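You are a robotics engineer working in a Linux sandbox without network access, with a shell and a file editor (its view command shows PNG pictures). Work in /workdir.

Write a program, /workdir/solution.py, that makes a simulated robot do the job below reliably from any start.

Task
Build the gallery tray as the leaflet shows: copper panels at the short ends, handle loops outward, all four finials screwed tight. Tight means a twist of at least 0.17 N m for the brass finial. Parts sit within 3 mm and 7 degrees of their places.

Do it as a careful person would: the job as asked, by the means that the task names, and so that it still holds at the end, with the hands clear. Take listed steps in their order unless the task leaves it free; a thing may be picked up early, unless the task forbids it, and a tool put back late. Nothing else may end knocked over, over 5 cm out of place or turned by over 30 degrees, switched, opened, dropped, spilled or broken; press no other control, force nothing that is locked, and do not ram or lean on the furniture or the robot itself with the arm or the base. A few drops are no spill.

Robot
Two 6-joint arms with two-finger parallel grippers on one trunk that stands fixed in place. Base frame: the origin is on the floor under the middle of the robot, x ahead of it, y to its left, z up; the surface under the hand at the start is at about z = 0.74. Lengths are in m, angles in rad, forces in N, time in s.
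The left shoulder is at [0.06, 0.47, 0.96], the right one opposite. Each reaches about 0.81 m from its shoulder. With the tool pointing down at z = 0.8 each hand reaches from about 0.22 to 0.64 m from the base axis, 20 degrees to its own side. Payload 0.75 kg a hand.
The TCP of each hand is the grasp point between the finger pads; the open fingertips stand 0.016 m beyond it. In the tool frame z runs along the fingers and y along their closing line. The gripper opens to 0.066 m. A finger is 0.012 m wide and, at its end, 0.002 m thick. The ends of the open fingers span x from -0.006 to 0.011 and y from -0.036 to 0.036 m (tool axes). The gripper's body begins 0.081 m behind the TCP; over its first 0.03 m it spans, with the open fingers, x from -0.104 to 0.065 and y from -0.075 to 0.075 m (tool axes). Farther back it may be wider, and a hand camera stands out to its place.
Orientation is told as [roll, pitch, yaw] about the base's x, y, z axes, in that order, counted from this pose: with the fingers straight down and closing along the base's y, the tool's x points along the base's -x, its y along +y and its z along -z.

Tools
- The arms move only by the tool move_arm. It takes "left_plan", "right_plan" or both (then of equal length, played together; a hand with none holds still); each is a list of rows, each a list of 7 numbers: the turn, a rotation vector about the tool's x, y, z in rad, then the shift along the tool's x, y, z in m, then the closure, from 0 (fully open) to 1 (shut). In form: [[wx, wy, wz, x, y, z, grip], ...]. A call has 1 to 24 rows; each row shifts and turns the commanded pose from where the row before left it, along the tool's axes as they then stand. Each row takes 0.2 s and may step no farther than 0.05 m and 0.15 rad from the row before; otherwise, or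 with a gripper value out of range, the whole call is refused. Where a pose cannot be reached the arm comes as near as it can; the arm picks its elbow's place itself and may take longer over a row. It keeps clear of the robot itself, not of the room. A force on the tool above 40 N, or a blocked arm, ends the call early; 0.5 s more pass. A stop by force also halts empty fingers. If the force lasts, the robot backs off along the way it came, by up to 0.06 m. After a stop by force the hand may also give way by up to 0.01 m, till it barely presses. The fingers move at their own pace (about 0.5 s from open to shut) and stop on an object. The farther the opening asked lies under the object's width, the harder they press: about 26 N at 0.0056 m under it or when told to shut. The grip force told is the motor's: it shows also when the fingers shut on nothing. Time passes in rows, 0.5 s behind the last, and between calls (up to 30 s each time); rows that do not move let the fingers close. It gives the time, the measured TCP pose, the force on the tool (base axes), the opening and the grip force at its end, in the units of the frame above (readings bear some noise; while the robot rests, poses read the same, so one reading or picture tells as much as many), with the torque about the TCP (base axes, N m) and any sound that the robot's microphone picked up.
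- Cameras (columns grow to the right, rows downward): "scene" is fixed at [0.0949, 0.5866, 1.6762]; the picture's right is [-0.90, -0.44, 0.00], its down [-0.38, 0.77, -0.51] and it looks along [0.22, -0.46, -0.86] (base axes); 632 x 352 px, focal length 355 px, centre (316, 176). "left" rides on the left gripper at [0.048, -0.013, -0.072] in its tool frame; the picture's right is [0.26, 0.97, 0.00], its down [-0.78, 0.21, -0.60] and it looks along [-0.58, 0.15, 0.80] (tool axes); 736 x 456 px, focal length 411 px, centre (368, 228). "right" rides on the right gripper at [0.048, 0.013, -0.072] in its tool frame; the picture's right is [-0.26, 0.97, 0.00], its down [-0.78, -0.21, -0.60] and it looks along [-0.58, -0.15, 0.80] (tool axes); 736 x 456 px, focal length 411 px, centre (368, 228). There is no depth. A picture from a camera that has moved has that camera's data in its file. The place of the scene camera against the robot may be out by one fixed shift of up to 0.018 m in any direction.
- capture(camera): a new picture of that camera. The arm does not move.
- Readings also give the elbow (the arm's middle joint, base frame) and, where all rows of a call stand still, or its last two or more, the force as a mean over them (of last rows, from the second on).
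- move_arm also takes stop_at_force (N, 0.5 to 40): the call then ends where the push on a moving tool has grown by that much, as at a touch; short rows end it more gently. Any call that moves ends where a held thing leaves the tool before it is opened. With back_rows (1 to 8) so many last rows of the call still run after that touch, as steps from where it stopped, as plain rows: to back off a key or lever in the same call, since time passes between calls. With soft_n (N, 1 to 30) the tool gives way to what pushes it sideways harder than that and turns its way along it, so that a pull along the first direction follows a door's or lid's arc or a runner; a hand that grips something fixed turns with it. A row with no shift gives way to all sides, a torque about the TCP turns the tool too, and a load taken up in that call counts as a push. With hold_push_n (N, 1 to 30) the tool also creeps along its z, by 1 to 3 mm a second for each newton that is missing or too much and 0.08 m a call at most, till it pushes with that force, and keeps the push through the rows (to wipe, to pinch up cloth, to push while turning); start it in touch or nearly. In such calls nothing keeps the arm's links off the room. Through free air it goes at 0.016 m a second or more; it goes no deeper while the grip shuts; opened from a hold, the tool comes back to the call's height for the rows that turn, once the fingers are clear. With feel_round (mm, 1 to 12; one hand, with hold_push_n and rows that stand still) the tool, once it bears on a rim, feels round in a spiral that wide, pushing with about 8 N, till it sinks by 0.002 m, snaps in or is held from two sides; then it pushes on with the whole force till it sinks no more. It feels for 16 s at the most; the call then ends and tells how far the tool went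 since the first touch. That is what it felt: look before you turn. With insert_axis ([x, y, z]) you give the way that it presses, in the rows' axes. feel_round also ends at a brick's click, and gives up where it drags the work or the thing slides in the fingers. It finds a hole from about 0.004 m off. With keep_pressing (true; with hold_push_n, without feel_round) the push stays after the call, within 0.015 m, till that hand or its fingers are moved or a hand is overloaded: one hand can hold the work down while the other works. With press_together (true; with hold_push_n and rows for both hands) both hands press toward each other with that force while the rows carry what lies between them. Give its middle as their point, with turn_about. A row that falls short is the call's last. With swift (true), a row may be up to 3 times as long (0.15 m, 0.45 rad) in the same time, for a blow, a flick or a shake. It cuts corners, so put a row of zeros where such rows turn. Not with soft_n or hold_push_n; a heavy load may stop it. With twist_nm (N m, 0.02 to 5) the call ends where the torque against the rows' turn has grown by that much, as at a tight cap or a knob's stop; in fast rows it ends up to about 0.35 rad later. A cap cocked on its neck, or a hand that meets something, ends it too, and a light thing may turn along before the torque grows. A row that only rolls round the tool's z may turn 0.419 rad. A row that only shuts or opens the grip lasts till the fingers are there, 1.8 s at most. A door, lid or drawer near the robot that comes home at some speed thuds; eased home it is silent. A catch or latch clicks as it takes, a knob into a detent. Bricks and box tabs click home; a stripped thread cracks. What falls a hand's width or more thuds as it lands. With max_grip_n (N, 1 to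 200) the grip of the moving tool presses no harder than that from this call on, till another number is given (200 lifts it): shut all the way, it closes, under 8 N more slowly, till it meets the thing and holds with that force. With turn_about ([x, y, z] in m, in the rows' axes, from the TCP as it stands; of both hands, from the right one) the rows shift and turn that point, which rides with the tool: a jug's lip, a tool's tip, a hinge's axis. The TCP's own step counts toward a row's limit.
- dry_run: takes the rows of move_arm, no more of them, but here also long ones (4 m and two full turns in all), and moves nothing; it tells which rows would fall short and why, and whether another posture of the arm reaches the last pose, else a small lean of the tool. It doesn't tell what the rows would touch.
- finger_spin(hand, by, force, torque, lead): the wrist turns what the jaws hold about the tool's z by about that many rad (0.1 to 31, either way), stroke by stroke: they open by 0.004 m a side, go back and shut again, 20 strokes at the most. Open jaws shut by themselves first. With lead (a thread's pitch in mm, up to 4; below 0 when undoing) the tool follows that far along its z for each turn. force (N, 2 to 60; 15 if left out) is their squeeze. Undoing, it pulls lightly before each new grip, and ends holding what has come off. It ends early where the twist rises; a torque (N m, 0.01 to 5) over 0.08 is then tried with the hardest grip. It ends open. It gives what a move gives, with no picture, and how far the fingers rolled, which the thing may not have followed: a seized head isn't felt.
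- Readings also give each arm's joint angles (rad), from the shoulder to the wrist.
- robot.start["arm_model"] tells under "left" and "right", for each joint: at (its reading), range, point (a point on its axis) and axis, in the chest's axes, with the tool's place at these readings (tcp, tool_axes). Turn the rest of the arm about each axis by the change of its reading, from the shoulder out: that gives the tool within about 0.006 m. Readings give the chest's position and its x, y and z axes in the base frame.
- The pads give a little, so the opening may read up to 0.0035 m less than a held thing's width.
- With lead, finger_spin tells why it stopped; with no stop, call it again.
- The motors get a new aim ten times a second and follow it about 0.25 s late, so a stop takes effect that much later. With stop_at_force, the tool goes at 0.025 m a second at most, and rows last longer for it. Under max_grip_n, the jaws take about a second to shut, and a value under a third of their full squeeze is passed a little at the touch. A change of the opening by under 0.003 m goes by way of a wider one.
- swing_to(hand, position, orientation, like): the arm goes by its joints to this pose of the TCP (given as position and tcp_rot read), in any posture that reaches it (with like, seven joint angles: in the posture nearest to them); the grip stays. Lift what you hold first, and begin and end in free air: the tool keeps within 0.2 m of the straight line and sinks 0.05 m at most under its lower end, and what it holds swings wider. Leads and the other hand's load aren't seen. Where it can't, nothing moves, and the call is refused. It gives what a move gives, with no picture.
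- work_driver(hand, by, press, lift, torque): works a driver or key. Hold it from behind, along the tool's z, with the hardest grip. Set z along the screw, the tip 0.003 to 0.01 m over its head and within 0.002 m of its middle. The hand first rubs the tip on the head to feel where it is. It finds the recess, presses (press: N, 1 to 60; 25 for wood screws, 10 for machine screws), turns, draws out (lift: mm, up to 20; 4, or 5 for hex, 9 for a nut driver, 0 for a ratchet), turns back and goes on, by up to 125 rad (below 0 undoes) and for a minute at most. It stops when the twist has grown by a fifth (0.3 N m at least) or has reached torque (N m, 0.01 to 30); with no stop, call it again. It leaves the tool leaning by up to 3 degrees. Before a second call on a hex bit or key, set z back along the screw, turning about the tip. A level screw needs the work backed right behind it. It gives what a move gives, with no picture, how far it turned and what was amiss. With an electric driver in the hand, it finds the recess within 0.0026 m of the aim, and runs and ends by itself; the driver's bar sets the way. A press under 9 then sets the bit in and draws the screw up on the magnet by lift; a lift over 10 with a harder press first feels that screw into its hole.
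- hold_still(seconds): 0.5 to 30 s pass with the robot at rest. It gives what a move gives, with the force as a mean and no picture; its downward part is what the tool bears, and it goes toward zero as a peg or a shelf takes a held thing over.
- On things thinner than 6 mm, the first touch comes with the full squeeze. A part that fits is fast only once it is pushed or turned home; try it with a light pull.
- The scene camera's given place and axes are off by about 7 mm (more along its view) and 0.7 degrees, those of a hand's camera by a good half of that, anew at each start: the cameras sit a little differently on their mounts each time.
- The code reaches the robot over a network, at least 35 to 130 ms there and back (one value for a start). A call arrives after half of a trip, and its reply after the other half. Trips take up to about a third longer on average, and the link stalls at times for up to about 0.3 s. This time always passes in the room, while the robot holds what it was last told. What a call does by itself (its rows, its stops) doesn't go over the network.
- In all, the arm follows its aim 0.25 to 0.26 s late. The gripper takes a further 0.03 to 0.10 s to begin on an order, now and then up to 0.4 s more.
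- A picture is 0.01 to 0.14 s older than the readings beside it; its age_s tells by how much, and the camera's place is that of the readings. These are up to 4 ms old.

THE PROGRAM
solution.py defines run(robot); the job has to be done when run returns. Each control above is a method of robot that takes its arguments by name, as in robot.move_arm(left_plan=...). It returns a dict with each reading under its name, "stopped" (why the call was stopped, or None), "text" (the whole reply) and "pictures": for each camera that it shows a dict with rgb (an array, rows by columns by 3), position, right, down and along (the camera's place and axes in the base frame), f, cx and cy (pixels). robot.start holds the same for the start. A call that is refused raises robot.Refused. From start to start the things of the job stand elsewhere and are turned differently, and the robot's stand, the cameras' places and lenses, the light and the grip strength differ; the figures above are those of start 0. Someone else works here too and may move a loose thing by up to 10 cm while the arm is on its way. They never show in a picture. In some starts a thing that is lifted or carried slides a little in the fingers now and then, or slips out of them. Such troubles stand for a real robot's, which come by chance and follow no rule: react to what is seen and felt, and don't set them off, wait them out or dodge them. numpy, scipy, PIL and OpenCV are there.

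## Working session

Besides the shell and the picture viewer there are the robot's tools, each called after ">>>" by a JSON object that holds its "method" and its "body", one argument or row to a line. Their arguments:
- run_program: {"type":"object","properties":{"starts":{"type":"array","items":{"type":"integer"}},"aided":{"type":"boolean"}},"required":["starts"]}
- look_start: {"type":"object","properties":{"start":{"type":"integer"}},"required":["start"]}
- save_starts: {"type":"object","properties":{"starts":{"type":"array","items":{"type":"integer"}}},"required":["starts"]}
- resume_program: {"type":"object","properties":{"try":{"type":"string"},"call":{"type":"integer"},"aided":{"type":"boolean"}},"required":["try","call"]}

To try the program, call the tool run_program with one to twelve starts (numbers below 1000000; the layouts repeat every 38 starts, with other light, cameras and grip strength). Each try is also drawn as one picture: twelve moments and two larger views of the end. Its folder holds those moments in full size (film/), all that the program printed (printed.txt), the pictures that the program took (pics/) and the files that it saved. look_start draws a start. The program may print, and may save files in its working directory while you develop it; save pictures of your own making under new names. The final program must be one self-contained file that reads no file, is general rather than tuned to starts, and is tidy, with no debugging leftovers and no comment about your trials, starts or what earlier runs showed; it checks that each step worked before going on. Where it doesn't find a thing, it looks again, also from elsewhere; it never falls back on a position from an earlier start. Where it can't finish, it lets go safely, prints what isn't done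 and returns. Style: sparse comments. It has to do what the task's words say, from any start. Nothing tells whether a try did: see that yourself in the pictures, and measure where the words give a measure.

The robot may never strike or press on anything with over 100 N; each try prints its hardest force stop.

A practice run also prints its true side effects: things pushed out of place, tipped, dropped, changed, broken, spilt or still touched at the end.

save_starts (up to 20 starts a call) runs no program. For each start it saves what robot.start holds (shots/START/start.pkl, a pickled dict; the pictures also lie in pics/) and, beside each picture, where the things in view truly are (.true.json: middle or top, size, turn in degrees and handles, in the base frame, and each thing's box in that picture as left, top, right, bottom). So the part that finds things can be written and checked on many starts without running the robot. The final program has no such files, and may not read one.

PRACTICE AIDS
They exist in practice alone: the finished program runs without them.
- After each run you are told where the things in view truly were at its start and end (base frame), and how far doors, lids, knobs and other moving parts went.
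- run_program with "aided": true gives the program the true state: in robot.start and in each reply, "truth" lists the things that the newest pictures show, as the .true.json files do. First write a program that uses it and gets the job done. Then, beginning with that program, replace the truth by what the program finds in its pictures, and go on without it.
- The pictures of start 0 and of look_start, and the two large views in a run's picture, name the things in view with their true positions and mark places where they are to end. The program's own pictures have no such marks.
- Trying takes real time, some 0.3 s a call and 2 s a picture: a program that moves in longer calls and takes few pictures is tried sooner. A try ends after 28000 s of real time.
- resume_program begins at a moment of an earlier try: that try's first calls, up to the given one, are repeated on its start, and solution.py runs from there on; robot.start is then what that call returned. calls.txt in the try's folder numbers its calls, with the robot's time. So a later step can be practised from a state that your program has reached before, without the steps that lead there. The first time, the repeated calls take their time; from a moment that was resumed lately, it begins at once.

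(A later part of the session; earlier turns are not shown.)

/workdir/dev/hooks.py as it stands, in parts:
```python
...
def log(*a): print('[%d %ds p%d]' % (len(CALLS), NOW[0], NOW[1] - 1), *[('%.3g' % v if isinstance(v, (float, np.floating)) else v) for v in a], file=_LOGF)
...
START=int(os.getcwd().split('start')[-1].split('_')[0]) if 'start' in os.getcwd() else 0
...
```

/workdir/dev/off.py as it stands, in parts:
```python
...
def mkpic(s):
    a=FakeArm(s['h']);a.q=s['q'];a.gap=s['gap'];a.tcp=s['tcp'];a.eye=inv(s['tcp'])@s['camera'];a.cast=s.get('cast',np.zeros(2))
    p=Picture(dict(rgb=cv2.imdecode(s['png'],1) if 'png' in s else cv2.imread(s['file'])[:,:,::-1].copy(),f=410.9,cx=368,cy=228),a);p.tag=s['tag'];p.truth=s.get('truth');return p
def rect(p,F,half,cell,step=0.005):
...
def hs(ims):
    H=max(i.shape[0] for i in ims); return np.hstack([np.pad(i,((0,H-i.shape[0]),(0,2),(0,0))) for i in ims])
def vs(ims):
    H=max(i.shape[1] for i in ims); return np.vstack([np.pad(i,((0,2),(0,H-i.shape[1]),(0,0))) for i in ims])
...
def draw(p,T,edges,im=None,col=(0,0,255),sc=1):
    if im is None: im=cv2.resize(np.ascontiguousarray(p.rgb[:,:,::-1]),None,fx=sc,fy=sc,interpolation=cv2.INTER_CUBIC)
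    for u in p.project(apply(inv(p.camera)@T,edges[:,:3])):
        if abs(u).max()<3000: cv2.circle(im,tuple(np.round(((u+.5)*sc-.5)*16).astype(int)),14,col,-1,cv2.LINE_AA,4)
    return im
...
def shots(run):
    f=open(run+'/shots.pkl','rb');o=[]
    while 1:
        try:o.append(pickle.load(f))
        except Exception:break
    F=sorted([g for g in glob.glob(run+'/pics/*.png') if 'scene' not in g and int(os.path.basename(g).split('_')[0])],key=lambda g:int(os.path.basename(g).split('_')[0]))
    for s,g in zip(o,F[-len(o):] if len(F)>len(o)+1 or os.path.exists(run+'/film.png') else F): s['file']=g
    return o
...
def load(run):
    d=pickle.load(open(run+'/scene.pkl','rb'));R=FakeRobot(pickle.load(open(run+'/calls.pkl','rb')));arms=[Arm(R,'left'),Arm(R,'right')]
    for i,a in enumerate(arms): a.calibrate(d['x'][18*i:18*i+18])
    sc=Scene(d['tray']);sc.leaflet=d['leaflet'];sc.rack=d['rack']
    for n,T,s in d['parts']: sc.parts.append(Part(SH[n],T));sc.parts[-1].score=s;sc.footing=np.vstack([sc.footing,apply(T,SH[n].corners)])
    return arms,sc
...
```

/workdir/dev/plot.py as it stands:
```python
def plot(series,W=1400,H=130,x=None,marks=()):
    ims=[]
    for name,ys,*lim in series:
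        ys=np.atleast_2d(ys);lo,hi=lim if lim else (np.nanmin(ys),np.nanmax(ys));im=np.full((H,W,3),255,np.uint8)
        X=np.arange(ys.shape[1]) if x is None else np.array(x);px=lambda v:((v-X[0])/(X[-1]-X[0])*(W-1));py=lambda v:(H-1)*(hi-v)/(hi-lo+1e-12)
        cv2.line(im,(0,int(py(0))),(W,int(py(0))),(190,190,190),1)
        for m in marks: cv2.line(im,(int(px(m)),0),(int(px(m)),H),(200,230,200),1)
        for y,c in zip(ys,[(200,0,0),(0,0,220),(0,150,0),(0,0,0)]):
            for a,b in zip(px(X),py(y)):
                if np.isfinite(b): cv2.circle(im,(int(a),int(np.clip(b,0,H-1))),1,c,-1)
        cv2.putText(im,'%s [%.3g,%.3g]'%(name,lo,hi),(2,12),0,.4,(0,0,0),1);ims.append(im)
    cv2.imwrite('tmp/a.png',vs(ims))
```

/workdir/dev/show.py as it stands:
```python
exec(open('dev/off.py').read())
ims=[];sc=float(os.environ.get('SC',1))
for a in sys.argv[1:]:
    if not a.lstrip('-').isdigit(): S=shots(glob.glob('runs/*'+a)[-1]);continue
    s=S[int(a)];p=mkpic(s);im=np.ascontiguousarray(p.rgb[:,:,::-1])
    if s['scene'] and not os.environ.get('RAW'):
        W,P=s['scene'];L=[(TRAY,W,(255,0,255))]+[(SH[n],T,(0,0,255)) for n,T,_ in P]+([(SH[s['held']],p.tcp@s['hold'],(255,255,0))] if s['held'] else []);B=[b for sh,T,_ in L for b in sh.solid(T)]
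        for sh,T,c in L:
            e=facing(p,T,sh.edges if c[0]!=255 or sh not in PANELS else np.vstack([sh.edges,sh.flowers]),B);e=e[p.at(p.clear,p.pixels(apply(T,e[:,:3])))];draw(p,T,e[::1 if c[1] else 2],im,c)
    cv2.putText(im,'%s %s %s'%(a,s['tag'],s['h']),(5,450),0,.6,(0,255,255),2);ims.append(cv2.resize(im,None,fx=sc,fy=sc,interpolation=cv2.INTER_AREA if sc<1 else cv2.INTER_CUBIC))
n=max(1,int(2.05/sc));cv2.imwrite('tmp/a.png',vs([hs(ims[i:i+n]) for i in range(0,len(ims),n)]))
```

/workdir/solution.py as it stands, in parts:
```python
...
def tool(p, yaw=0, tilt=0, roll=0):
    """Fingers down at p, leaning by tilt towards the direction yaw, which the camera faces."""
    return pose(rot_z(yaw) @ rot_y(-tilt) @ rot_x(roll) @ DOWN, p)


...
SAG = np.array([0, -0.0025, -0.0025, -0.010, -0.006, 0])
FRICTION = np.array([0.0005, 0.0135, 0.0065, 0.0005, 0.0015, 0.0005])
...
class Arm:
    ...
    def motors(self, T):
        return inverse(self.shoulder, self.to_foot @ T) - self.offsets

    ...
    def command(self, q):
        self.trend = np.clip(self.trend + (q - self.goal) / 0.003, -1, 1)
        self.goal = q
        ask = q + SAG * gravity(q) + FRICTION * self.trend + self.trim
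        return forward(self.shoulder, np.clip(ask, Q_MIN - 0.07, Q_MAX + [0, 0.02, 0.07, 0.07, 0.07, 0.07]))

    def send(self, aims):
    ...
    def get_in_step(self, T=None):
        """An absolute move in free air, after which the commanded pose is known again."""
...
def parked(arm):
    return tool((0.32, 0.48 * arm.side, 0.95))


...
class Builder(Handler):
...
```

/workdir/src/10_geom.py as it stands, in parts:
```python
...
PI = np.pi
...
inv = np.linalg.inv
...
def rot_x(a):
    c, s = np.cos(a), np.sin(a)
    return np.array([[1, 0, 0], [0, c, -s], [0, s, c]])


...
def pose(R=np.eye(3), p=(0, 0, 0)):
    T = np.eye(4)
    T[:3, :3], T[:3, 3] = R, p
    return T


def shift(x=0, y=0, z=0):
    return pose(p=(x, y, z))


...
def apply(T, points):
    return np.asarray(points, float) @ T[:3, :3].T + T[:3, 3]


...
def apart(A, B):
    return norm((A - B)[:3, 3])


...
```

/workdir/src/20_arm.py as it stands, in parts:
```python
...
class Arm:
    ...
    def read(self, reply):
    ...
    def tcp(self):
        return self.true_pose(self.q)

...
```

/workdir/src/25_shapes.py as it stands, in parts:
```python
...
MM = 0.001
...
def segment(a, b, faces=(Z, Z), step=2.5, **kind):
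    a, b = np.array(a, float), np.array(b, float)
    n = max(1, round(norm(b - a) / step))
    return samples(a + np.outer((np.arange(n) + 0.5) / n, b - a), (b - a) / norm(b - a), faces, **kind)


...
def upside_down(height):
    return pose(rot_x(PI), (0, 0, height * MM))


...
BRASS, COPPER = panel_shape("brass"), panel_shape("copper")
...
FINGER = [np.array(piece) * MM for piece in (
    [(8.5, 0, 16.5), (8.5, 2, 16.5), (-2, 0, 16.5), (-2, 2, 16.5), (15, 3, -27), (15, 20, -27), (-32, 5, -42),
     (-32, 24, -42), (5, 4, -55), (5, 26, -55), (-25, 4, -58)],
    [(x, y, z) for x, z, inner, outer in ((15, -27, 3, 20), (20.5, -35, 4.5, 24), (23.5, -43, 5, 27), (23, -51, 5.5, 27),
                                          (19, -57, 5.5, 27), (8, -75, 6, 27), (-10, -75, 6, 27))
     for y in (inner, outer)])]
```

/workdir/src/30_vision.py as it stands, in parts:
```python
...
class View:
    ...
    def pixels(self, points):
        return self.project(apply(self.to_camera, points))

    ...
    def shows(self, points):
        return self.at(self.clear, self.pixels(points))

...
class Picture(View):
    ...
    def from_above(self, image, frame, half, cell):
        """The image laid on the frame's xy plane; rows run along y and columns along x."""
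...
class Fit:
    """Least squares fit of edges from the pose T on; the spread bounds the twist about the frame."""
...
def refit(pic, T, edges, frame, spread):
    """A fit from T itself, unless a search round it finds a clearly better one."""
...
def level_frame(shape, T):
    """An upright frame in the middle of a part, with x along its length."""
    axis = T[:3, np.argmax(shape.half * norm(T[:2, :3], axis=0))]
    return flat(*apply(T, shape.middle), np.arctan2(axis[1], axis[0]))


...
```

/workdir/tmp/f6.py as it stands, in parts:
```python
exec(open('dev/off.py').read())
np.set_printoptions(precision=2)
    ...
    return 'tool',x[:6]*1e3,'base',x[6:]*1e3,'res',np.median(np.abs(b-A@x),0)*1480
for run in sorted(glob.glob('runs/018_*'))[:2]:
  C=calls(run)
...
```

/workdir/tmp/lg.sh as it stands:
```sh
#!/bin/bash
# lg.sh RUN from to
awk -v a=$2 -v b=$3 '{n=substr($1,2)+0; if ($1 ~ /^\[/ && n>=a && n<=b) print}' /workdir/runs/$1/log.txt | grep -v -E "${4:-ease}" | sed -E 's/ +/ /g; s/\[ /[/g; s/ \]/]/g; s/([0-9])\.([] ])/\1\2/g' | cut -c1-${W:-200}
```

View /workdir/tmp/a.png

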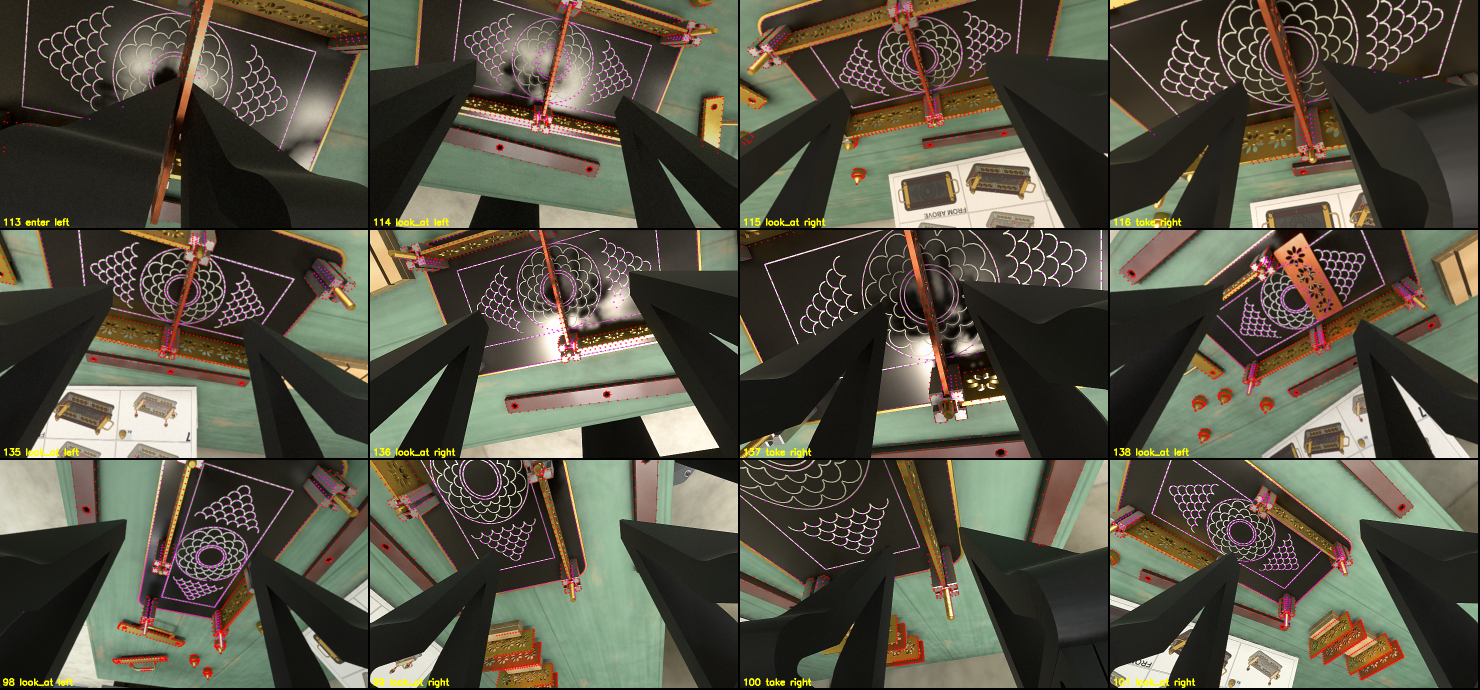

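```bash
cd /workdir; export OMP_NUM_THREADS=1; W=110 tmp/lg.sh 018_start15 883 897; echo; W=110 tmp/lg.sh 018_start8 803 809;echo; W=110 tmp/lg.sh 018_start1 637 646; SC=.5 python dev/show.py 018_start13 219 220 018_start20 150 151 018_start15 190 191 192 193 018_start8 174 175 95 96 018_start6 122 123 018_start1 150 151
```

```text
[883 1564s p190] part 61 0.587 0.955 [-0 -0 -0 -0.1 -0 0]
[887 1568s p191] part 52 0.52 0.955 [0 0 0 0.1 0.2 0.1]
[889 1572s p191] at grasp [0.9 3.2 5.2 0.8 0.6 1.9]
[890 1574s p191] gap 21.6 [1 3 -0.8 0.9 0.6 2.2]
[891 1577s p191] TROUBLE the finial is not in the fingers
[894 1580s p192] sighted 0.735 1 [508.8 -146 740] 1
[896 1583s p193] found 1.11 [823.2 -158.9 752] 5.43e-06
[896 1583s p193] MOVE finial 4.6 right [508.7 -145.8 753.9] [280 0 740] 0 0 RELAY 

[803 1257s p173] tray 269 0.9 [0 -0 7.3 0.9 -1.7 0.1] [1 1 1.2 0.1 0.1 0.2]
[803 1257s p173] part 74 0.725 0.955 [-0 -0 -0 0.4 0 0.2]
[803 1257s p173] MOVE finial 6.34 right [397 -140.6 753.9] [250 30 740] -15 6 RELAY 
[805 1266s p174] part 33 0.407 0.928 [-0 -0 0 0.1 0.2 0]
[805 1266s p174] TROUBLE a finial is not where it was
[807 1272s p175] sighted 0.75 1 [396.6 -140.9 739.9] 1
[809 1274s p176] found 0.934 [665.8 -147 752] 1.6e-09
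[809 1274s p176] MOVE finial 5.07 right [497.8 -99.4 753.9] [250 60 740] 15 -1 RELAY 

[637 1005s p150] tray 479 0.822 [0.3 0.4 0.3 -0.1 -0.2 0.4] [0.9 0.9 0.7 0.1 0.1 0.2]
[637 1005s p150] part 75 0.658 0.958 [-0 0 -1.7 -1 0 -0.2]
[637 1005s p150] PULL [-60 1 0] rail 0.501 right
[642 1014s p150] at grasp [0.4 -1 -3.9 -0.1 0.1 0.1]
[643 1015s p150] gap 21 [-1.6 -0.9 -3.9 -1.3 1.9 0.5]
[644 1019s p150] pulled [-31.2 -9.4 9.9] [14.7 3.7 0.9]
[645 1021s p150] TROUBLE the right arm fell short
```

View /workdir/tmp/a.png

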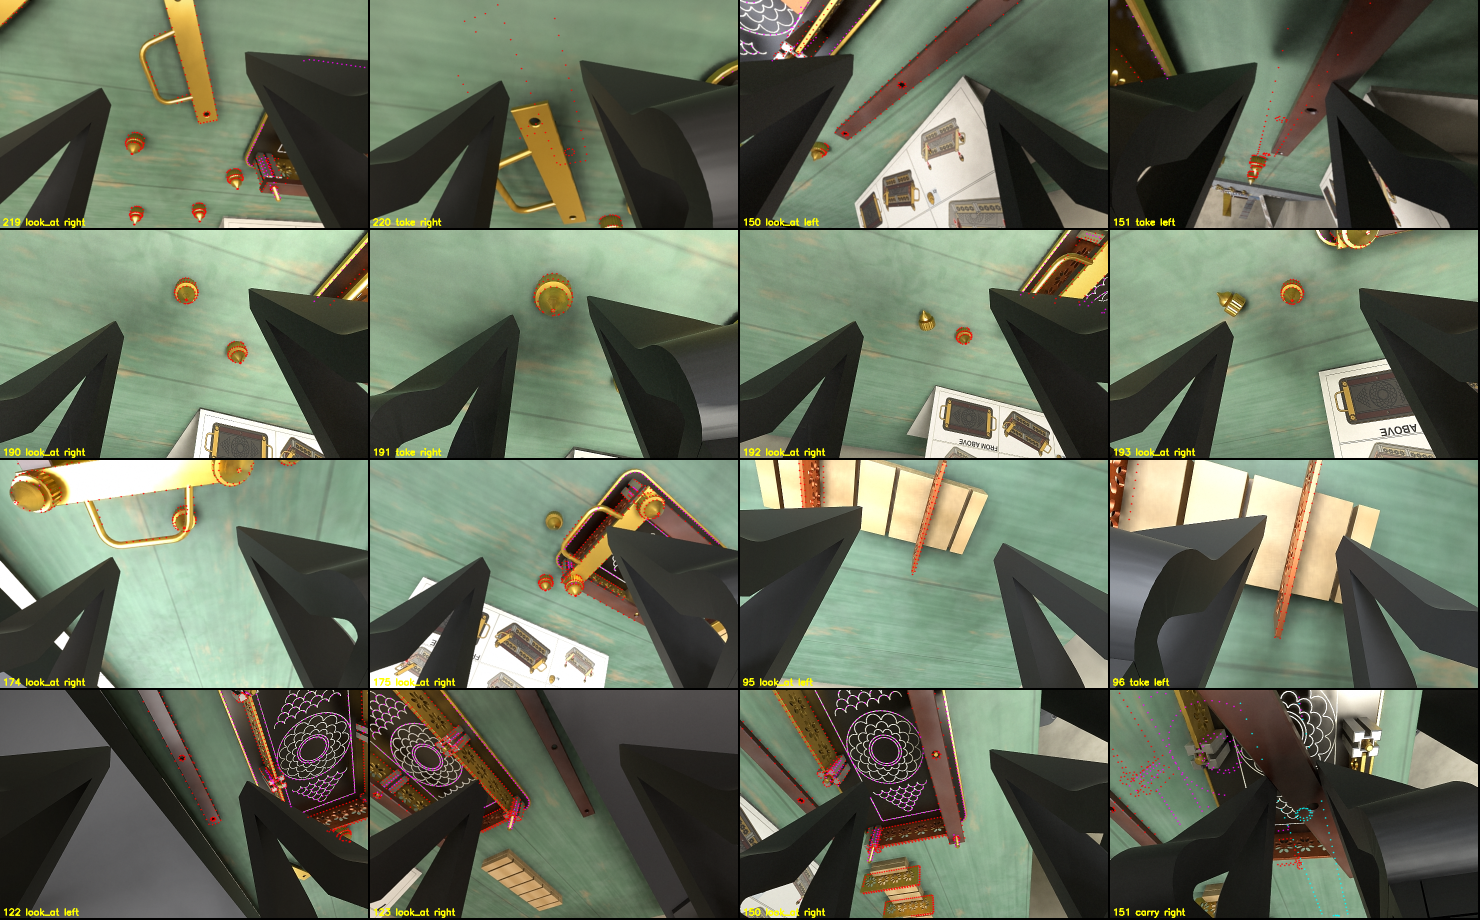

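```bash
cd /workdir; export OMP_NUM_THREADS=1; cat > tmp/h1.py <<'EOF'
exec(open('dev/off.py').read())
ims=[]
for run in sorted(glob.glob('runs/018_*')):
    S=shots(run);I=[i for i,s in enumerate(S) if s['held'] and 'panel' in s['held'] and s['tag']=='carry']
    for i in I[::3][:3]:
        s=S[i+len(ims)%2];p=mkpic(s);T=p.tcp@s['hold'];sd=np.sign(apply(inv(T),p.camera[:3,3])[1])
        F=T@shift(0,sd*.0015,.0195)@pose(rot_x(-PI/2))
        im=np.ascontiguousarray(p.from_above(p.rgb,F,(.066,.028),.0004)[:,:,::-1])
        cv2.rectangle(im,(25,21),(305,119),(255,255,0),1)
        for x in (-37.5,-12.5,12.5,37.5): cv2.circle(im,(int(165+x/.4),70),2,(0,0,255),-1)
        cv2.putText(im,'%s %d'%(run[-2:],i),(2,12),0,.4,(255,255,255),1);ims.append(im)
cv2.imwrite('tmp/a.png',vs([hs(ims[i:i+4]) for i in range(0,len(ims),4)]))
EOF
python tmp/h1.py
```

```text
(no output)
```

View /workdir/tmp/a.png

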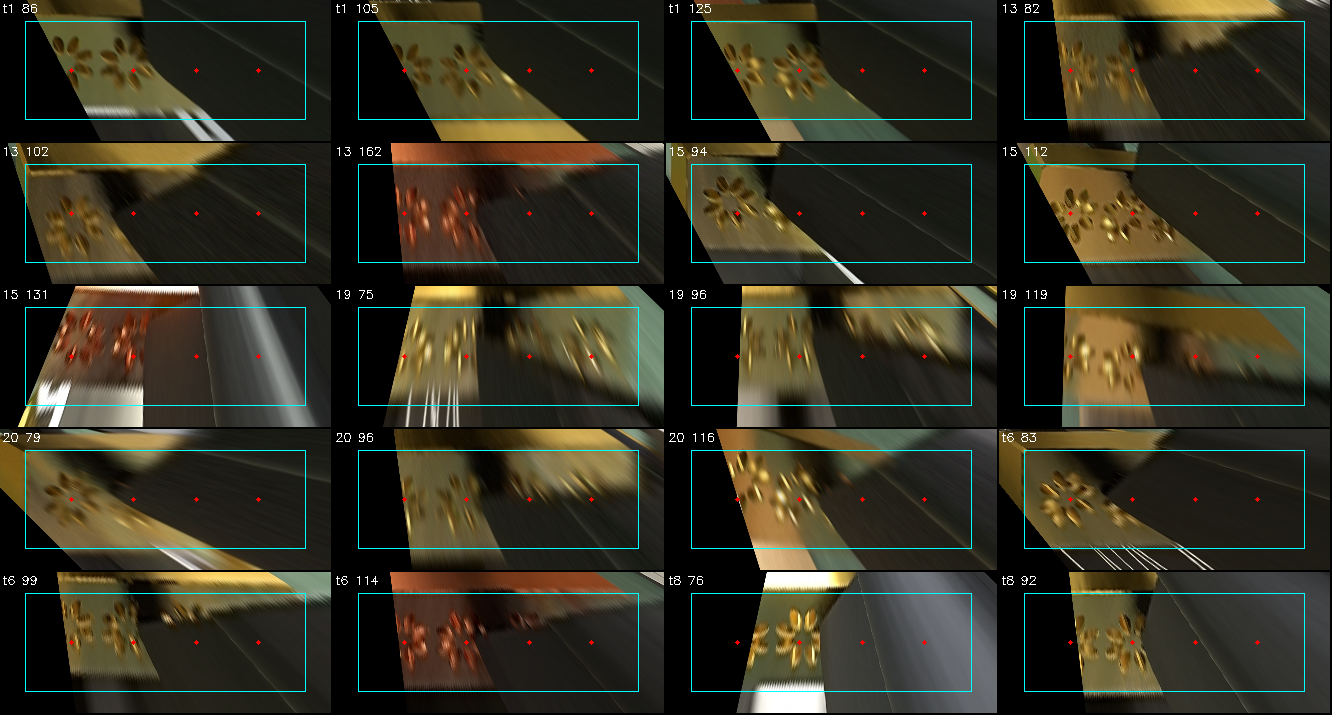

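```bash
cd /workdir; export OMP_NUM_THREADS=1; cat > tmp/h2.py <<'EOF'
exec(open('dev/off.py').read())
np.set_printoptions(precision=1)
def nearmask(p):
    mask = np.pad(np.ones(p.size[::-1] - 2, np.uint8), 1)
    for piece in FINGER:
        uv = p.pixels(apply(p.tcp, (piece + Y * p.gap / 2) * [1, -p.arm.side, 1]))
        cv2.fillConvexPoly(mask, cv2.convexHull(uv.astype(np.int32)), 0)
    return cv2.erode(mask, np.ones((7, 7), np.uint8)) > 0
ims=[]
for run in sorted(glob.glob('runs/018_*')):
    S=shots(run);I=[i for i,s in enumerate(S) if s['held'] and 'panel' in s['held'] and s['tag']=='carry' and not S[i-1]['held']]
    for i in I[:6]:
        s=S[i];p=mkpic(s);p.clear=nearmask(p);T=p.tcp@s['hold'];sd=np.sign(apply(inv(T),p.camera[:3,3])[1]);up=39*(apply(inv(T),p.camera[:3,3])[2]>0)
        E=np.vstack([segment((-55,y,z),(55,y,z),step=1.5) for y,z in ((1.5,up),(-1.5,up),(1.5*sd,39-up))])
        f=refit(p,T,E,p.tcp@shift(z=.01),np.array([10,1e-3,15,1e-3,1,1e-3])*MM)
        g=Fit(p,f.pose,E,p.tcp@shift(z=.01),np.array([10,60,15,1e-3,1,5])*MM)
        print(run[-2:],s['h'][0],i,f.count,'%.2f'%f.match,f.x[[0,2,4]]*1e3,g.count,g.x[[1,5]]*1e3,g.doubt[[1,5]]*1e3)
        if i==I[1]: ims.append(draw(p,f.pose,E[p.shows(apply(f.pose,E[:,:3]))][::2],sc=2)[:,570:850] if s['h']=='left' else draw(p,f.pose,E[p.shows(apply(f.pose,E[:,:3]))][::2],sc=2)[:,620:900])
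cv2.imwrite('tmp/a.png',hs(ims[:5]))
print(s['truth'][:2])
EOF
python tmp/h2.py
```

```text
t1 l 86 57 0.65 [ 4.2 -4.6  0.5] 73 [16.7  1.8] [18.7  1. ]
t1 r 91 63 0.82 [ 1.  -1.2  0.9] 61 [0.2 1.5] [38.7  1.9]
t1 l 96 56 0.63 [2.3 8.9 0.4] 70 [16.   1.4] [19.5  1. ]
t1 l 105 47 0.56 [-10.5   6.1  -0.7] 55 [-0.7  0.9] [26.9  1.5]
t1 l 118 62 0.70 [2.4 7.8 0.5] 68 [23.6  0.5] [18.1  0.9]
t1 l 130 79 0.90 [-1.5  3.8  0.5] 82 [15.1  0.2] [19.6  0.9]
13 l 82 59 0.75 [-3.4 -6.1 -0.5] 73 [-29.7   1.3] [33.7  1.2]
13 r 87 67 0.82 [ 4.2  4.  -0.2] 73 [-10.    1.5] [19.   0.9]
13 l 94 51 0.70 [-28.5   6.9  -2.3] 54 [27.4 -0.1] [25.2  2.1]
13 l 102 68 0.89 [-3.3 -6.3 -0.5] 69 [-23.7   0.6] [29.4  1.1]
13 l 107 54 0.68 [-3.1 -3.6 -0.6] 68 [36.7 -2. ] [32.2  1.2]
13 l 112 59 0.73 [-0.6 -1.2 -0.4] 71 [-27.8   4.9] [39.8  1.5]
15 l 94 66 0.84 [0.4 4.4 0.6] 67 [-6.  0.] [25.   1.3]
15 l 99 57 0.68 [4.6 9.2 0.6] 69 [20.6  3.5] [32.8  1.5]
15 l 104 55 0.65 [-12.9  11.4  -0.4] 58 [18.9  2.1] [36.4  2.2]
15 l 121 55 0.65 [-1.2  5.8  0.6] 65 [-3.3  4.8] [35.   1.6]
15 l 126 61 0.72 [4.  8.6 0.6] 65 [11.4  3.3] [34.2  1.6]
15 l 131 73 0.80 [1.  4.3 0.7] 98 [-35.1   6.3] [38.3  1.9]
19 l 75 88 0.82 [ 0.1 -2.5  0.6] 88 [ 5.6 -1.6] [41.3  1.5]
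19 l 90 74 0.72 [-0.3 -0.7  0.6] 81 [17.9 -1.2] [42.2  1.6]
19 l 96 68 0.73 [ 4.8 -3.6  0.7] 82 [-34.6   2.6] [40.9  1.6]
19 l 112 72 0.77 [ 4.7 -4.2  0.7] 91 [-44.2   2.7] [39.6  1.6]
19 l 126 93 0.85 [0.2 1.9 0.6] 104 [11.2  0.6] [40.3  1.7]
19 l 135 68 0.73 [-0.4 -4.4  0.5] 106 [-8.5  5.7] [36.1  1.3]
20 l 79 72 0.88 [  3.3 -11.8   0.2] 80 [7.3 0.8] [11.3  0.6]
20 l 85 71 0.88 [ 7.3  1.  -0.1] 69 [16.5  0.1] [32.2  1.2]
20 l 91 58 0.72 [ 1.4 -7.5 -0. ] 67 [-31.9   2.6] [33.5  1.4]
20 l 96 67 0.80 [ 8.9  2.8 -0. ] 67 [35.5  1.5] [35.9  1.4]
20 l 109 49 0.61 [ 4.4 -3.4 -0.4] 59 [-13.7   2.2] [39.1  1.5]
20 l 121 67 0.80 [ 8.6  3.  -0.1] 68 [33.   0.9] [34.4  1.3]
t6 l 83 68 0.80 [ 4.  12.8  0.3] 80 [24.5  2.1] [14.2  0.7]
t6 l 89 77 0.82 [0.9 6.9 0.4] 85 [25.1 -0.6] [27.2  1.2]
t6 l 94 71 0.79 [-2.6  2.   0.4] 86 [-23.2   1.6] [35.4  1.4]
t6 l 99 62 0.69 [1.1 4.8 0.5] 71 [29.4 -0.9] [34.3  1.5]
t6 l 104 75 0.82 [0.5 5.9 0.4] 85 [20.6  0.5] [28.   1.2]
t6 r 109 57 0.86 [ 2.5 -4.1  2.1] 57 [11.7  0.5] [29.   1.2]
t8 l 76 56 0.86 [0.8 4.1 0.2] 57 [29.5  0.2] [42.   1.6]
t8 l 82 56 0.88 [-1.2 -2.7  0.3] 60 [-15.5   1.7] [36.3  1.3]
t8 l 87 58 0.92 [-1.9 -1.6  0.3] 58 [-6.5  0.9] [36.5  1.3]
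t8 l 92 53 0.83 [-1.5 -1.2  0.3] 54 [-10.6   1.5] [37.9  1.4]
t8 l 97 53 0.79 [-1.1  1.6  0.2] 67 [-5.   5.2] [39.8  1.7]
t8 l 102 44 0.70 [-2.2 -4.6  0.3] 64 [-26.9   4.3] [38.7  1.4]
[{'name': 'oblong tray', 'centre': [0.37, 0.05, 0.777], 'size': [0.294, 0.169, 0.075], 'yaw': -90.0, 'tilt': 0, 'foot_top_z': [0.74, 0.815]}, {'name': 'grooved post', 'centre': [0.433, -0.075, 0.77], 'size': [0.02, 0.02, 0.04], 'yaw': 0.0, 'tilt': 0, 'foot_top_z': [0.75, 0.79]}]
```

View /workdir/tmp/a.png

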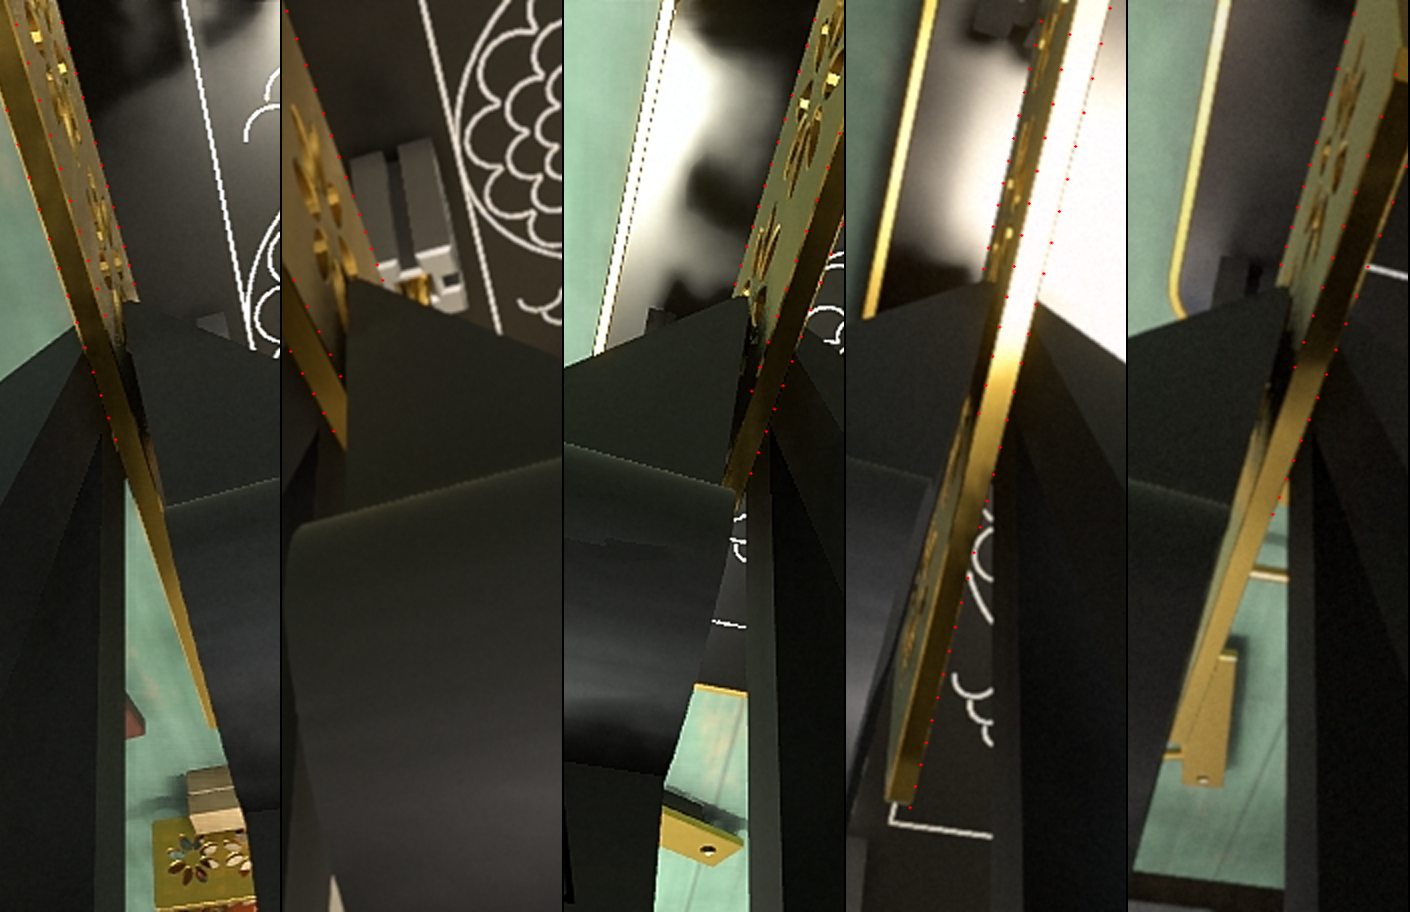

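```bash
cd /workdir; export OMP_NUM_THREADS=1; cat > tmp/h3.py <<'EOF'
exec(open('dev/off.py').read())
ims=[];ims2=[]
for run in ['runs/018_start19','runs/018_start6','runs/018_start20','runs/018_start15']:
    S=shots(run)
    i=[i for i,s in enumerate(S) if s['held'] and 'panel' in s['held'] and not S[i-1]['held']][0]
    s=S[i-1];p=mkpic(s);T=min([T for n,T,_ in s['scene'][1] if 'panel' in n],key=lambda T:apart(T,p.tcp));F=level_frame(BRASS,T)@shift(z=.0195)
    sg=np.sign(apply(inv(F),p.camera[:3,3])[0]);ims.append(rect(p,F@shift(sg*.01),(.008,.005),.00005,.001))
    i=[i for i,s in enumerate(S) if s['held']=='post' and s['tag']=='enter'][1];s=S[i];p=mkpic(s);T=p.tcp@s['hold'];T=T if T[2,2]>0 else T@upside_down(40)
    ims2.append(rect(p,T@shift(z=.04),(.012,.012),.00007,.002))
print([t['size'] for t in s['truth'] if 'panel' in t['name']][:1])
cv2.imwrite('tmp/a.png',vs([hs(ims),hs(ims2)]))
EOF
python tmp/h3.py
```

```text
[[0.112, 0.003, 0.039]]
```

View /workdir/tmp/a.png

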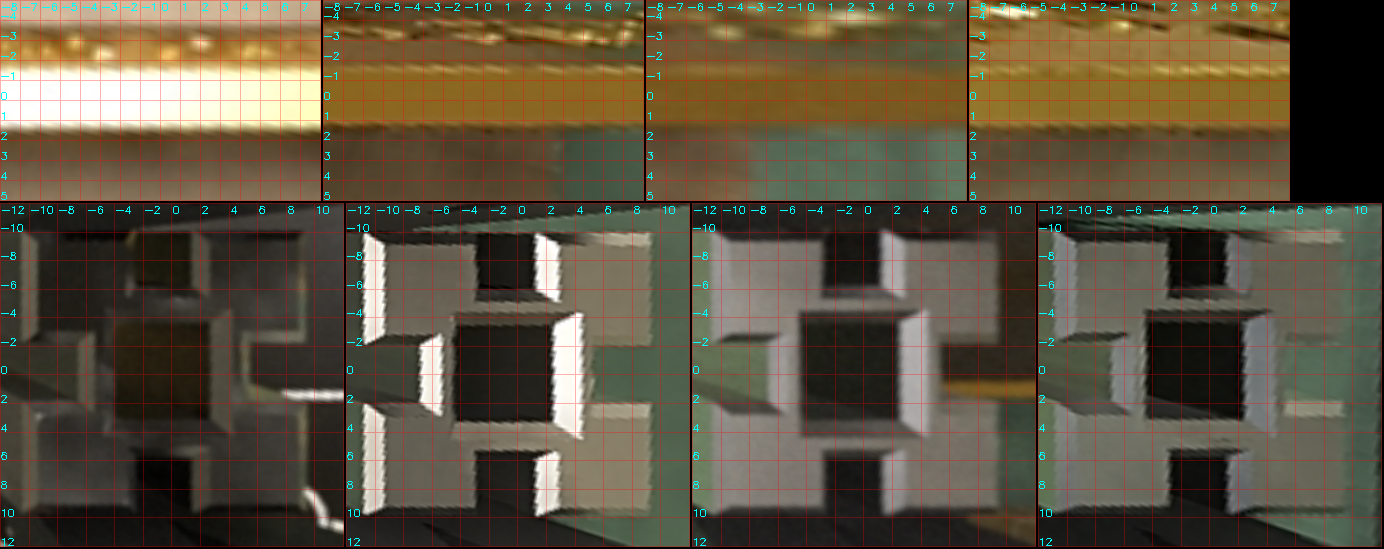

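```bash
cd /workdir; cat > tmp/st.py <<'EOF'
import sys,glob,re
for run in sorted(glob.glob('runs/%s*'%sys.argv[1])):
    o=[];ent=None
    for l in open(run+'/log.txt'):
        w=l.split()
        if len(w)<4: continue
        if w[3]=='MOVE': o.append([w[4][0]+("'" if 'RELAY' in l else '>' if 'SLIDE' in l else ''),0]);ent=None
        if w[3]=='thread' and o:
            ent=ent or w[4]
            o[-1][1]+=w[4]==ent
        if w[3]=='TROUBLE' and o: o[-1][0]='!'+o[-1][0]
    print(run.split('start')[1].rjust(4),' '.join(a+(str(n) if n>1 else '') for a,n in o),w[1])
EOF
python tmp/st.py 018; W=120 tmp/lg.sh 018_start6 895 974 'ease|tray'; grep -h -A1 pressed runs/018*/log.txt | sed -E 's/ +/ /g'; grep -h pulled runs/018*/log.txt
```

```text
   1 p p !p p p p2 p' p b' b b' !b !b'6 !b'6 c' c3 c2 !r 1028s
  13 p p !p p p p p' p b' b3 b4 b b c' !c c !!c' r r !h h h' h f f f' f f' f 1910s
  15 !p p p p p p !p6 p3 b b !b6 b b c c r r h h' h f f !f' f' !!f2 1796s
  19 p p p p p p2 !b6 b !b6 !b6 c5 !c6 !c6 !c6 1284s
  20 p p p p p p' p b b2 b !b6 !b6 !b6 c' !c !!c r !r !r r> r h h' h f f f' f f' f 1853s
   3  139s
   6 p p p p p4 p' p b b b b c' c c r !r> r> r h h' h f4 f f' f f' f 1609s
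   8 p p p p p p b b b b c c2 r r> r> !r6 r2 h h' h f f !f' f' !!f 1450s
[895 1477s p196] part 70 0.673 0.955 [0 -0 0 0 2.9 -0.1]
[899 1482s p197] part 53 0.53 0.955 [0 -0 -0 -0.4 -0.1 -0.1]
[901 1485s p197] at grasp [-2.7 1.5 -0.1 0.1 0.5 -0.2]
[902 1486s p197] gap 22.8 [2.3 0.8 -0.1 -0.2 -0.2 0.1]
[905 1490s p198] load 24 0.393 [-0.3 -1.5 0.1 0.1 0.2 -0.2] [7.1 8.5 15 0.2 0.1 0.5]
[908 1493s p199] load 25 0.41 [-0.3 2.6 0.1 -0.4 0.3 0.7] [7.4 8.4 15 0.3 0.1 0.5]
[910 1499s p199] thread 12 -6.41 [0 -0] [-1.3 3.2 10]
[910 1499s p199] seated 5.59 [0.1 -0.1] [-1.3 3.2 10]
[911 1503s p199] stroke 2.84 0.0235 [-0.4 1.1 6.5] 23.2 [-0.1 -0.4 24.3]
[915 1509s p200] finial 0.484 [0.1 -0.2 0.3] 6.19
[918 1517s p200] stroke 2.84 0.0564 [1.3 0.2 2.2] 22 [-0.6 -0.2 24.4]
[922 1522s p201] finial 0.526 [-0 0.1 0.3] 5.28
[925 1529s p201] stroke 2.84 0.0407 [-0.3 -0.3 6.5] 22 [-1.3 0.4 23]
[929 1535s p202] finial 0.547 [0.2 0.1 0.5] 4.61
[932 1542s p202] stroke 2.84 0.0518 [-0.8 0.3 4.7] 22 [-1.3 0.2 23]
[936 1547s p203] finial 0.511 [0.1 -0 0] 3.21
[939 1556s p203] stroke 2.84 0.0454 [-0.8 -0.5 1.4] 22 [-0.9 0 21.6]
[943 1561s p204] finial 0.532 [0.2 -0.2 0.4] 2.64
[946 1569s p204] stroke 2.84 0.0187 [0 -0.5 3.9] 22 [-1.3 0.3 20.8]
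[950 1574s p205] finial 0.564 [0.2 -0.1 0.1] 1.51
[953 1582s p205] stroke 2.84 -0.00788 [-0.2 0.2 7] 22 [-1.5 0.6 20]
[957 1587s p206] finial 0.5 [0.1 -0.3 0.6] 1.08
[960 1592s p206] reply move_arm {'stopped': 'stopped in row 6 (left hand): the torque grew by the amount asked; the comm
[960 1592s p206] stroke -1.71 -0.0641 [0 -1 -1.4] 22 [-2.3 -2.9 19.1]
[964 1596s p207] finial 0.516 [-0.1 -0.2 1.3] 1.3
[967 1599s p207] tighten -0.884 37.8 0.239 [-0.3 -1.4 3.2] 21.6
[968 1601s p207] tighten -0.753 56.9 0.434 [-0.1 -1.7 6.2] 21.6
[973 1605s p208] part 69 0.67 0.955 [-0 -0 -0 0.6 -0 0.1]
[974 1609s p208] END {}
[688 1095s p154] pressed [ 1.2 -0.2 1.3] [-7. 4.2 11.1]
[689 1099s p154] slid [-15.5 68.3 1.5] [ 4.7 -2.9 4.3]
--
[494 820s p125] pressed [ 0.2 -0.1 -2.9] [-3.2 8.9 18. ]
[495 823s p125] slid [ 43. -44.2 -2.8] [-3.7 5.1 8.6]
--
[445 703s p112] pressed [-0.3 -0.6 -2.6] [-2.2 -7.4 8.6]
[446 704s p112] slid [ 6. 4.6 -3. ] [-4.2 -5. 5.8]
--
[471 751s p115] pressed [ 0.3 0.9 -2.5] [-2.1 7.2 14.7]
[472 755s p115] slid [14.5 72.1 -2.2] [ 1.9 -3.3 0.6]
[644 1019s p150]     pulled [-31.2  -9.4   9.9] [14.7  3.7  0.9]
[707 1236s p162]     pulled [ -9.2 -12.6   3.3] [ 7.3 15.3 -3.4]
[708 1237s p162]     pulled [-11.5 -21.2   4.6] [ 5.7 16.6 -2.8]
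[431 677s p110]     pulled [ 2.3 -1.6 -0.4] [-16.1  13.9   8.1]
[432 678s p110]     pulled [ 9.3 -6.6 -0.7] [-16.2  11.2   6.5]
[458 729s p113]     pulled [ 3.3 -2.1 -0.5] [-15.5  15.2   8.2]
[459 730s p113]     pulled [ 9.2 -6.6 -0.9] [-16.2  12.9   8.6]
```

```bash
cd /workdir; export OMP_NUM_THREADS=1; cat > dev/e14.py <<'EOF'
def run(robot):
    b = Builder(robot); a = b.arms[START % 2]; rg = np.random.default_rng(START); out = []
    b.arms[1 - START % 2].get_in_step(parked(b.arms[1 - START % 2]))
    FRICTION[:] = 0; SAG[:] = 0
    for p, yaw, tilt in (((0.36, 0.05), -1.5, 0), ((0.47, 0.02), 1.5, 0.3), ((0.3, 0.4), 0, 0), ((0.55, 0.3), -1, -0.2)):
        T = tool((p[0], p[1] * a.side, 0.9), yaw * a.side, tilt); q0 = a.motors(T)
        for rep in range(3):
            a.get_in_step(T); q = q0.copy(); out.append(('swing', q.copy(), a.q, a.reply[a.name + '_joint angles']))
            for k in range(14):
                if k % 4 == 0: sg = -np.sign(q - q0 + rg.normal(size=6) * .004)
                q = q + sg * rg.uniform(0.2, 1, 6) * [.007, .025, .016, .01, .012, .012] * (1 + (rep == 2))
                a.send([a.command(q)]); out.append(('row', q.copy(), a.q, a.reply[a.name + '_joint angles']))
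    pickle.dump((a.side, out), open('fr.pkl', 'wb'))
EOF
cat src/*.py dev/hooks.py dev/e14.py > solution.py
```

```text
(no output)
```

>>> {"method": "run_program", "body": {
  "starts": [19,20],
  "aided": true
}}

```text
start 19: the program crashed; ended at 56 s after 63 calls; force stops 0; side effects: none; picture: runs/019_start19/film.png
truly, at the start (base frame, m): oblong tray middle [0.389, 0.043, 0.777], turned -92.0 degrees; grooved post middle [0.249, 0.24, 0.76], turned 72.0 degrees; grooved post middle [0.437, 0.232, 0.76], turned 65.0 degrees; grooved post middle [0.289, 0.424, 0.76], turned 54.0 degrees; grooved post middle [0.57, 0.302, 0.76], turned 148.0 degrees; grooved post middle [0.372, 0.237, 0.76], turned 71.0 degrees; grooved post middle [0.505, 0.525, 0.76], turned 71.0 degrees; brass panel middle [0.44, 0.468, 0.772], turned -7.0 degrees; brass panel middle [0.431, 0.396, 0.772], turned -7.0 degrees; brass panel middle [0.427, 0.361, 0.772], turned -7.0 degrees; brass panel middle [0.419, 0.289, 0.772], turned -7.0 degrees; copper panel middle [0.436, 0.432, 0.772], turned -7.0 degrees; copper panel middle [0.423, 0.325, 0.772], turned -7.0 degrees; wooden rail middle [0.521, 0.062, 0.744], turned -92.0 degrees; loop handle middle [0.318, -0.178, 0.752], turned -78.0 degrees; loop handle middle [0.311, -0.287, 0.752], turned -80.0 degrees
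truly, at the end (base frame, m): oblong tray middle [0.389, 0.043, 0.777], turned -92.0 degrees; grooved post middle [0.249, 0.24, 0.76], turned 72.0 degrees; grooved post middle [0.437, 0.232, 0.76], turned 65.0 degrees; grooved post middle [0.289, 0.424, 0.76], turned 54.0 degrees; grooved post middle [0.57, 0.302, 0.76], turned 148.0 degrees; grooved post middle [0.372, 0.237, 0.76], turned 71.0 degrees; grooved post middle [0.505, 0.525, 0.76], turned 71.0 degrees; brass panel middle [0.44, 0.468, 0.772], turned -7.0 degrees; brass panel middle [0.431, 0.396, 0.772], turned -7.0 degrees; brass panel middle [0.427, 0.361, 0.772], turned -7.0 degrees; brass panel middle [0.419, 0.289, 0.772], turned -7.0 degrees; copper panel middle [0.436, 0.432, 0.772], turned -7.0 degrees; copper panel middle [0.423, 0.325, 0.772], turned -7.0 degrees; wooden rail middle [0.521, 0.062, 0.744], turned -92.0 degrees; loop handle middle [0.318, -0.178, 0.752], turned -78.0 degrees; loop handle middle [0.311, -0.287, 0.752], turned -80.0 degrees
Traceback (most recent call last):
  File "solution.py", line 1744, in run
    a.send([a.command(q)]); out.append(('row', q.copy(), a.q, a.reply[a.name + '_joint angles']))
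    ~~~~~~^^^^^^^^^^^^^^^^
  File "solution.py", line 226, in send
    raise Failed(self.reply["stopped"] or f"the {self.name} arm fell short")
<run_path>.Failed: the right arm fell short

start 20: the program crashed; ended at 45 s after 48 calls; force stops 0; side effects: none; picture: runs/019_start20/film.png
truly, at the start (base frame, m): oblong tray middle [0.41, 0.009, 0.777], turned -93.0 degrees; grooved post middle [0.407, 0.273, 0.76], turned 177.0 degrees; grooved post middle [0.321, 0.358, 0.76], turned 7.0 degrees; grooved post middle [0.269, 0.222, 0.76], turned -99.0 degrees; grooved post middle [0.701, 0.379, 0.76], turned -91.0 degrees; grooved post middle [0.592, 0.388, 0.76], turned -12.0 degrees; grooved post middle [0.38, 0.511, 0.76], turned -144.0 degrees; brass panel middle [0.499, 0.376, 0.772], turned 2.0 degrees; brass panel middle [0.501, 0.304, 0.772], turned 2.0 degrees; brass panel middle [0.502, 0.268, 0.772], turned 2.0 degrees; brass panel middle [0.504, 0.196, 0.772], turned 2.0 degrees; copper panel middle [0.5, 0.34, 0.772], turned 2.0 degrees; copper panel middle [0.503, 0.232, 0.772], turned 2.0 degrees; wooden rail middle [0.264, -0.008, 0.744], turned -96.0 degrees; wooden rail middle [0.562, 0.023, 0.744], turned -90.0 degrees; loop handle middle [0.366, -0.205, 0.752], turned -89.0 degrees
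truly, at the end (base frame, m): oblong tray middle [0.41, 0.009, 0.777], turned -93.0 degrees; grooved post middle [0.407, 0.273, 0.76], turned 177.0 degrees; grooved post middle [0.321, 0.358, 0.76], turned 7.0 degrees; grooved post middle [0.269, 0.222, 0.76], turned -99.0 degrees; grooved post middle [0.701, 0.379, 0.76], turned -91.0 degrees; grooved post middle [0.592, 0.388, 0.76], turned -12.0 degrees; grooved post middle [0.38, 0.511, 0.76], turned -144.0 degrees; brass panel middle [0.501, 0.304, 0.772], turned 2.0 degrees; brass panel middle [0.502, 0.268, 0.772], turned 2.0 degrees; brass panel middle [0.504, 0.196, 0.772], turned 2.0 degrees; copper panel middle [0.5, 0.34, 0.772], turned 2.0 degrees; copper panel middle [0.503, 0.232, 0.772], turned 2.0 degrees; wooden rail middle [0.264, -0.008, 0.744], turned -96.0 degrees; wooden rail middle [0.562, 0.023, 0.744], turned -90.0 degrees; loop handle middle [0.344, -0.384, 0.752], turned -174.0 degrees; brass finial middle [0.554, -0.172, 0.754], turned -78.0 degrees
Traceback (most recent call last):
  File "solution.py", line 1744, in run
    a.send([a.command(q)]); out.append(('row', q.copy(), a.q, a.reply[a.name + '_joint angles']))
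    ~~~~~~^^^^^^^^^^^^^^^^
  File "solution.py", line 226, in send
    raise Failed(self.reply["stopped"] or f"the {self.name} arm fell short")
<run_path>.Failed: the left arm fell short
```

```bash
cd /workdir; export OMP_NUM_THREADS=1; cat > tmp/f7.py <<'EOF'
exec(open('dev/off.py').read());exec(open('dev/plot.py').read())
C=[];Q=[];J=[];K=[]
for run in sorted(glob.glob('runs/019_*')):
    sd,o=pickle.load(open(run+'/fr.pkl','rb'))
    for k,c,q,j in o: K.append(k);C.append(c);Q.append(q);J.append(np.array(j)[[0,1,3,4,5,6]]*[-sd,1,1,-sd,1,-sd])
C,Q,J=map(np.array,(C,Q,J));n=np.r_[0:84,168+84:336]
plot([('j%d'%j,[(C-Q)[n,j]*1e3,(C-J)[n,j]*1e3,np.sign(np.r_[0,np.diff(C[:,j])])[n]*l*.9],-l*(1+.5*(j in(1,2))),l) for j,l in enumerate((6,20,12,10,10,10))],marks=[i for i,m in enumerate(n) if K[m]=='swing'])
EOF
python tmp/f7.py
```

```text
Traceback (most recent call last):
  File "/workdir/tmp/f7.py", line 4, in <module>
    sd,o=pickle.load(open(run+'/fr.pkl','rb'))
                     ~~~~^^^^^^^^^^^^^^^^^^^^
FileNotFoundError: [Errno 2] No such file or directory: 'runs/019_start19/fr.pkl'
```

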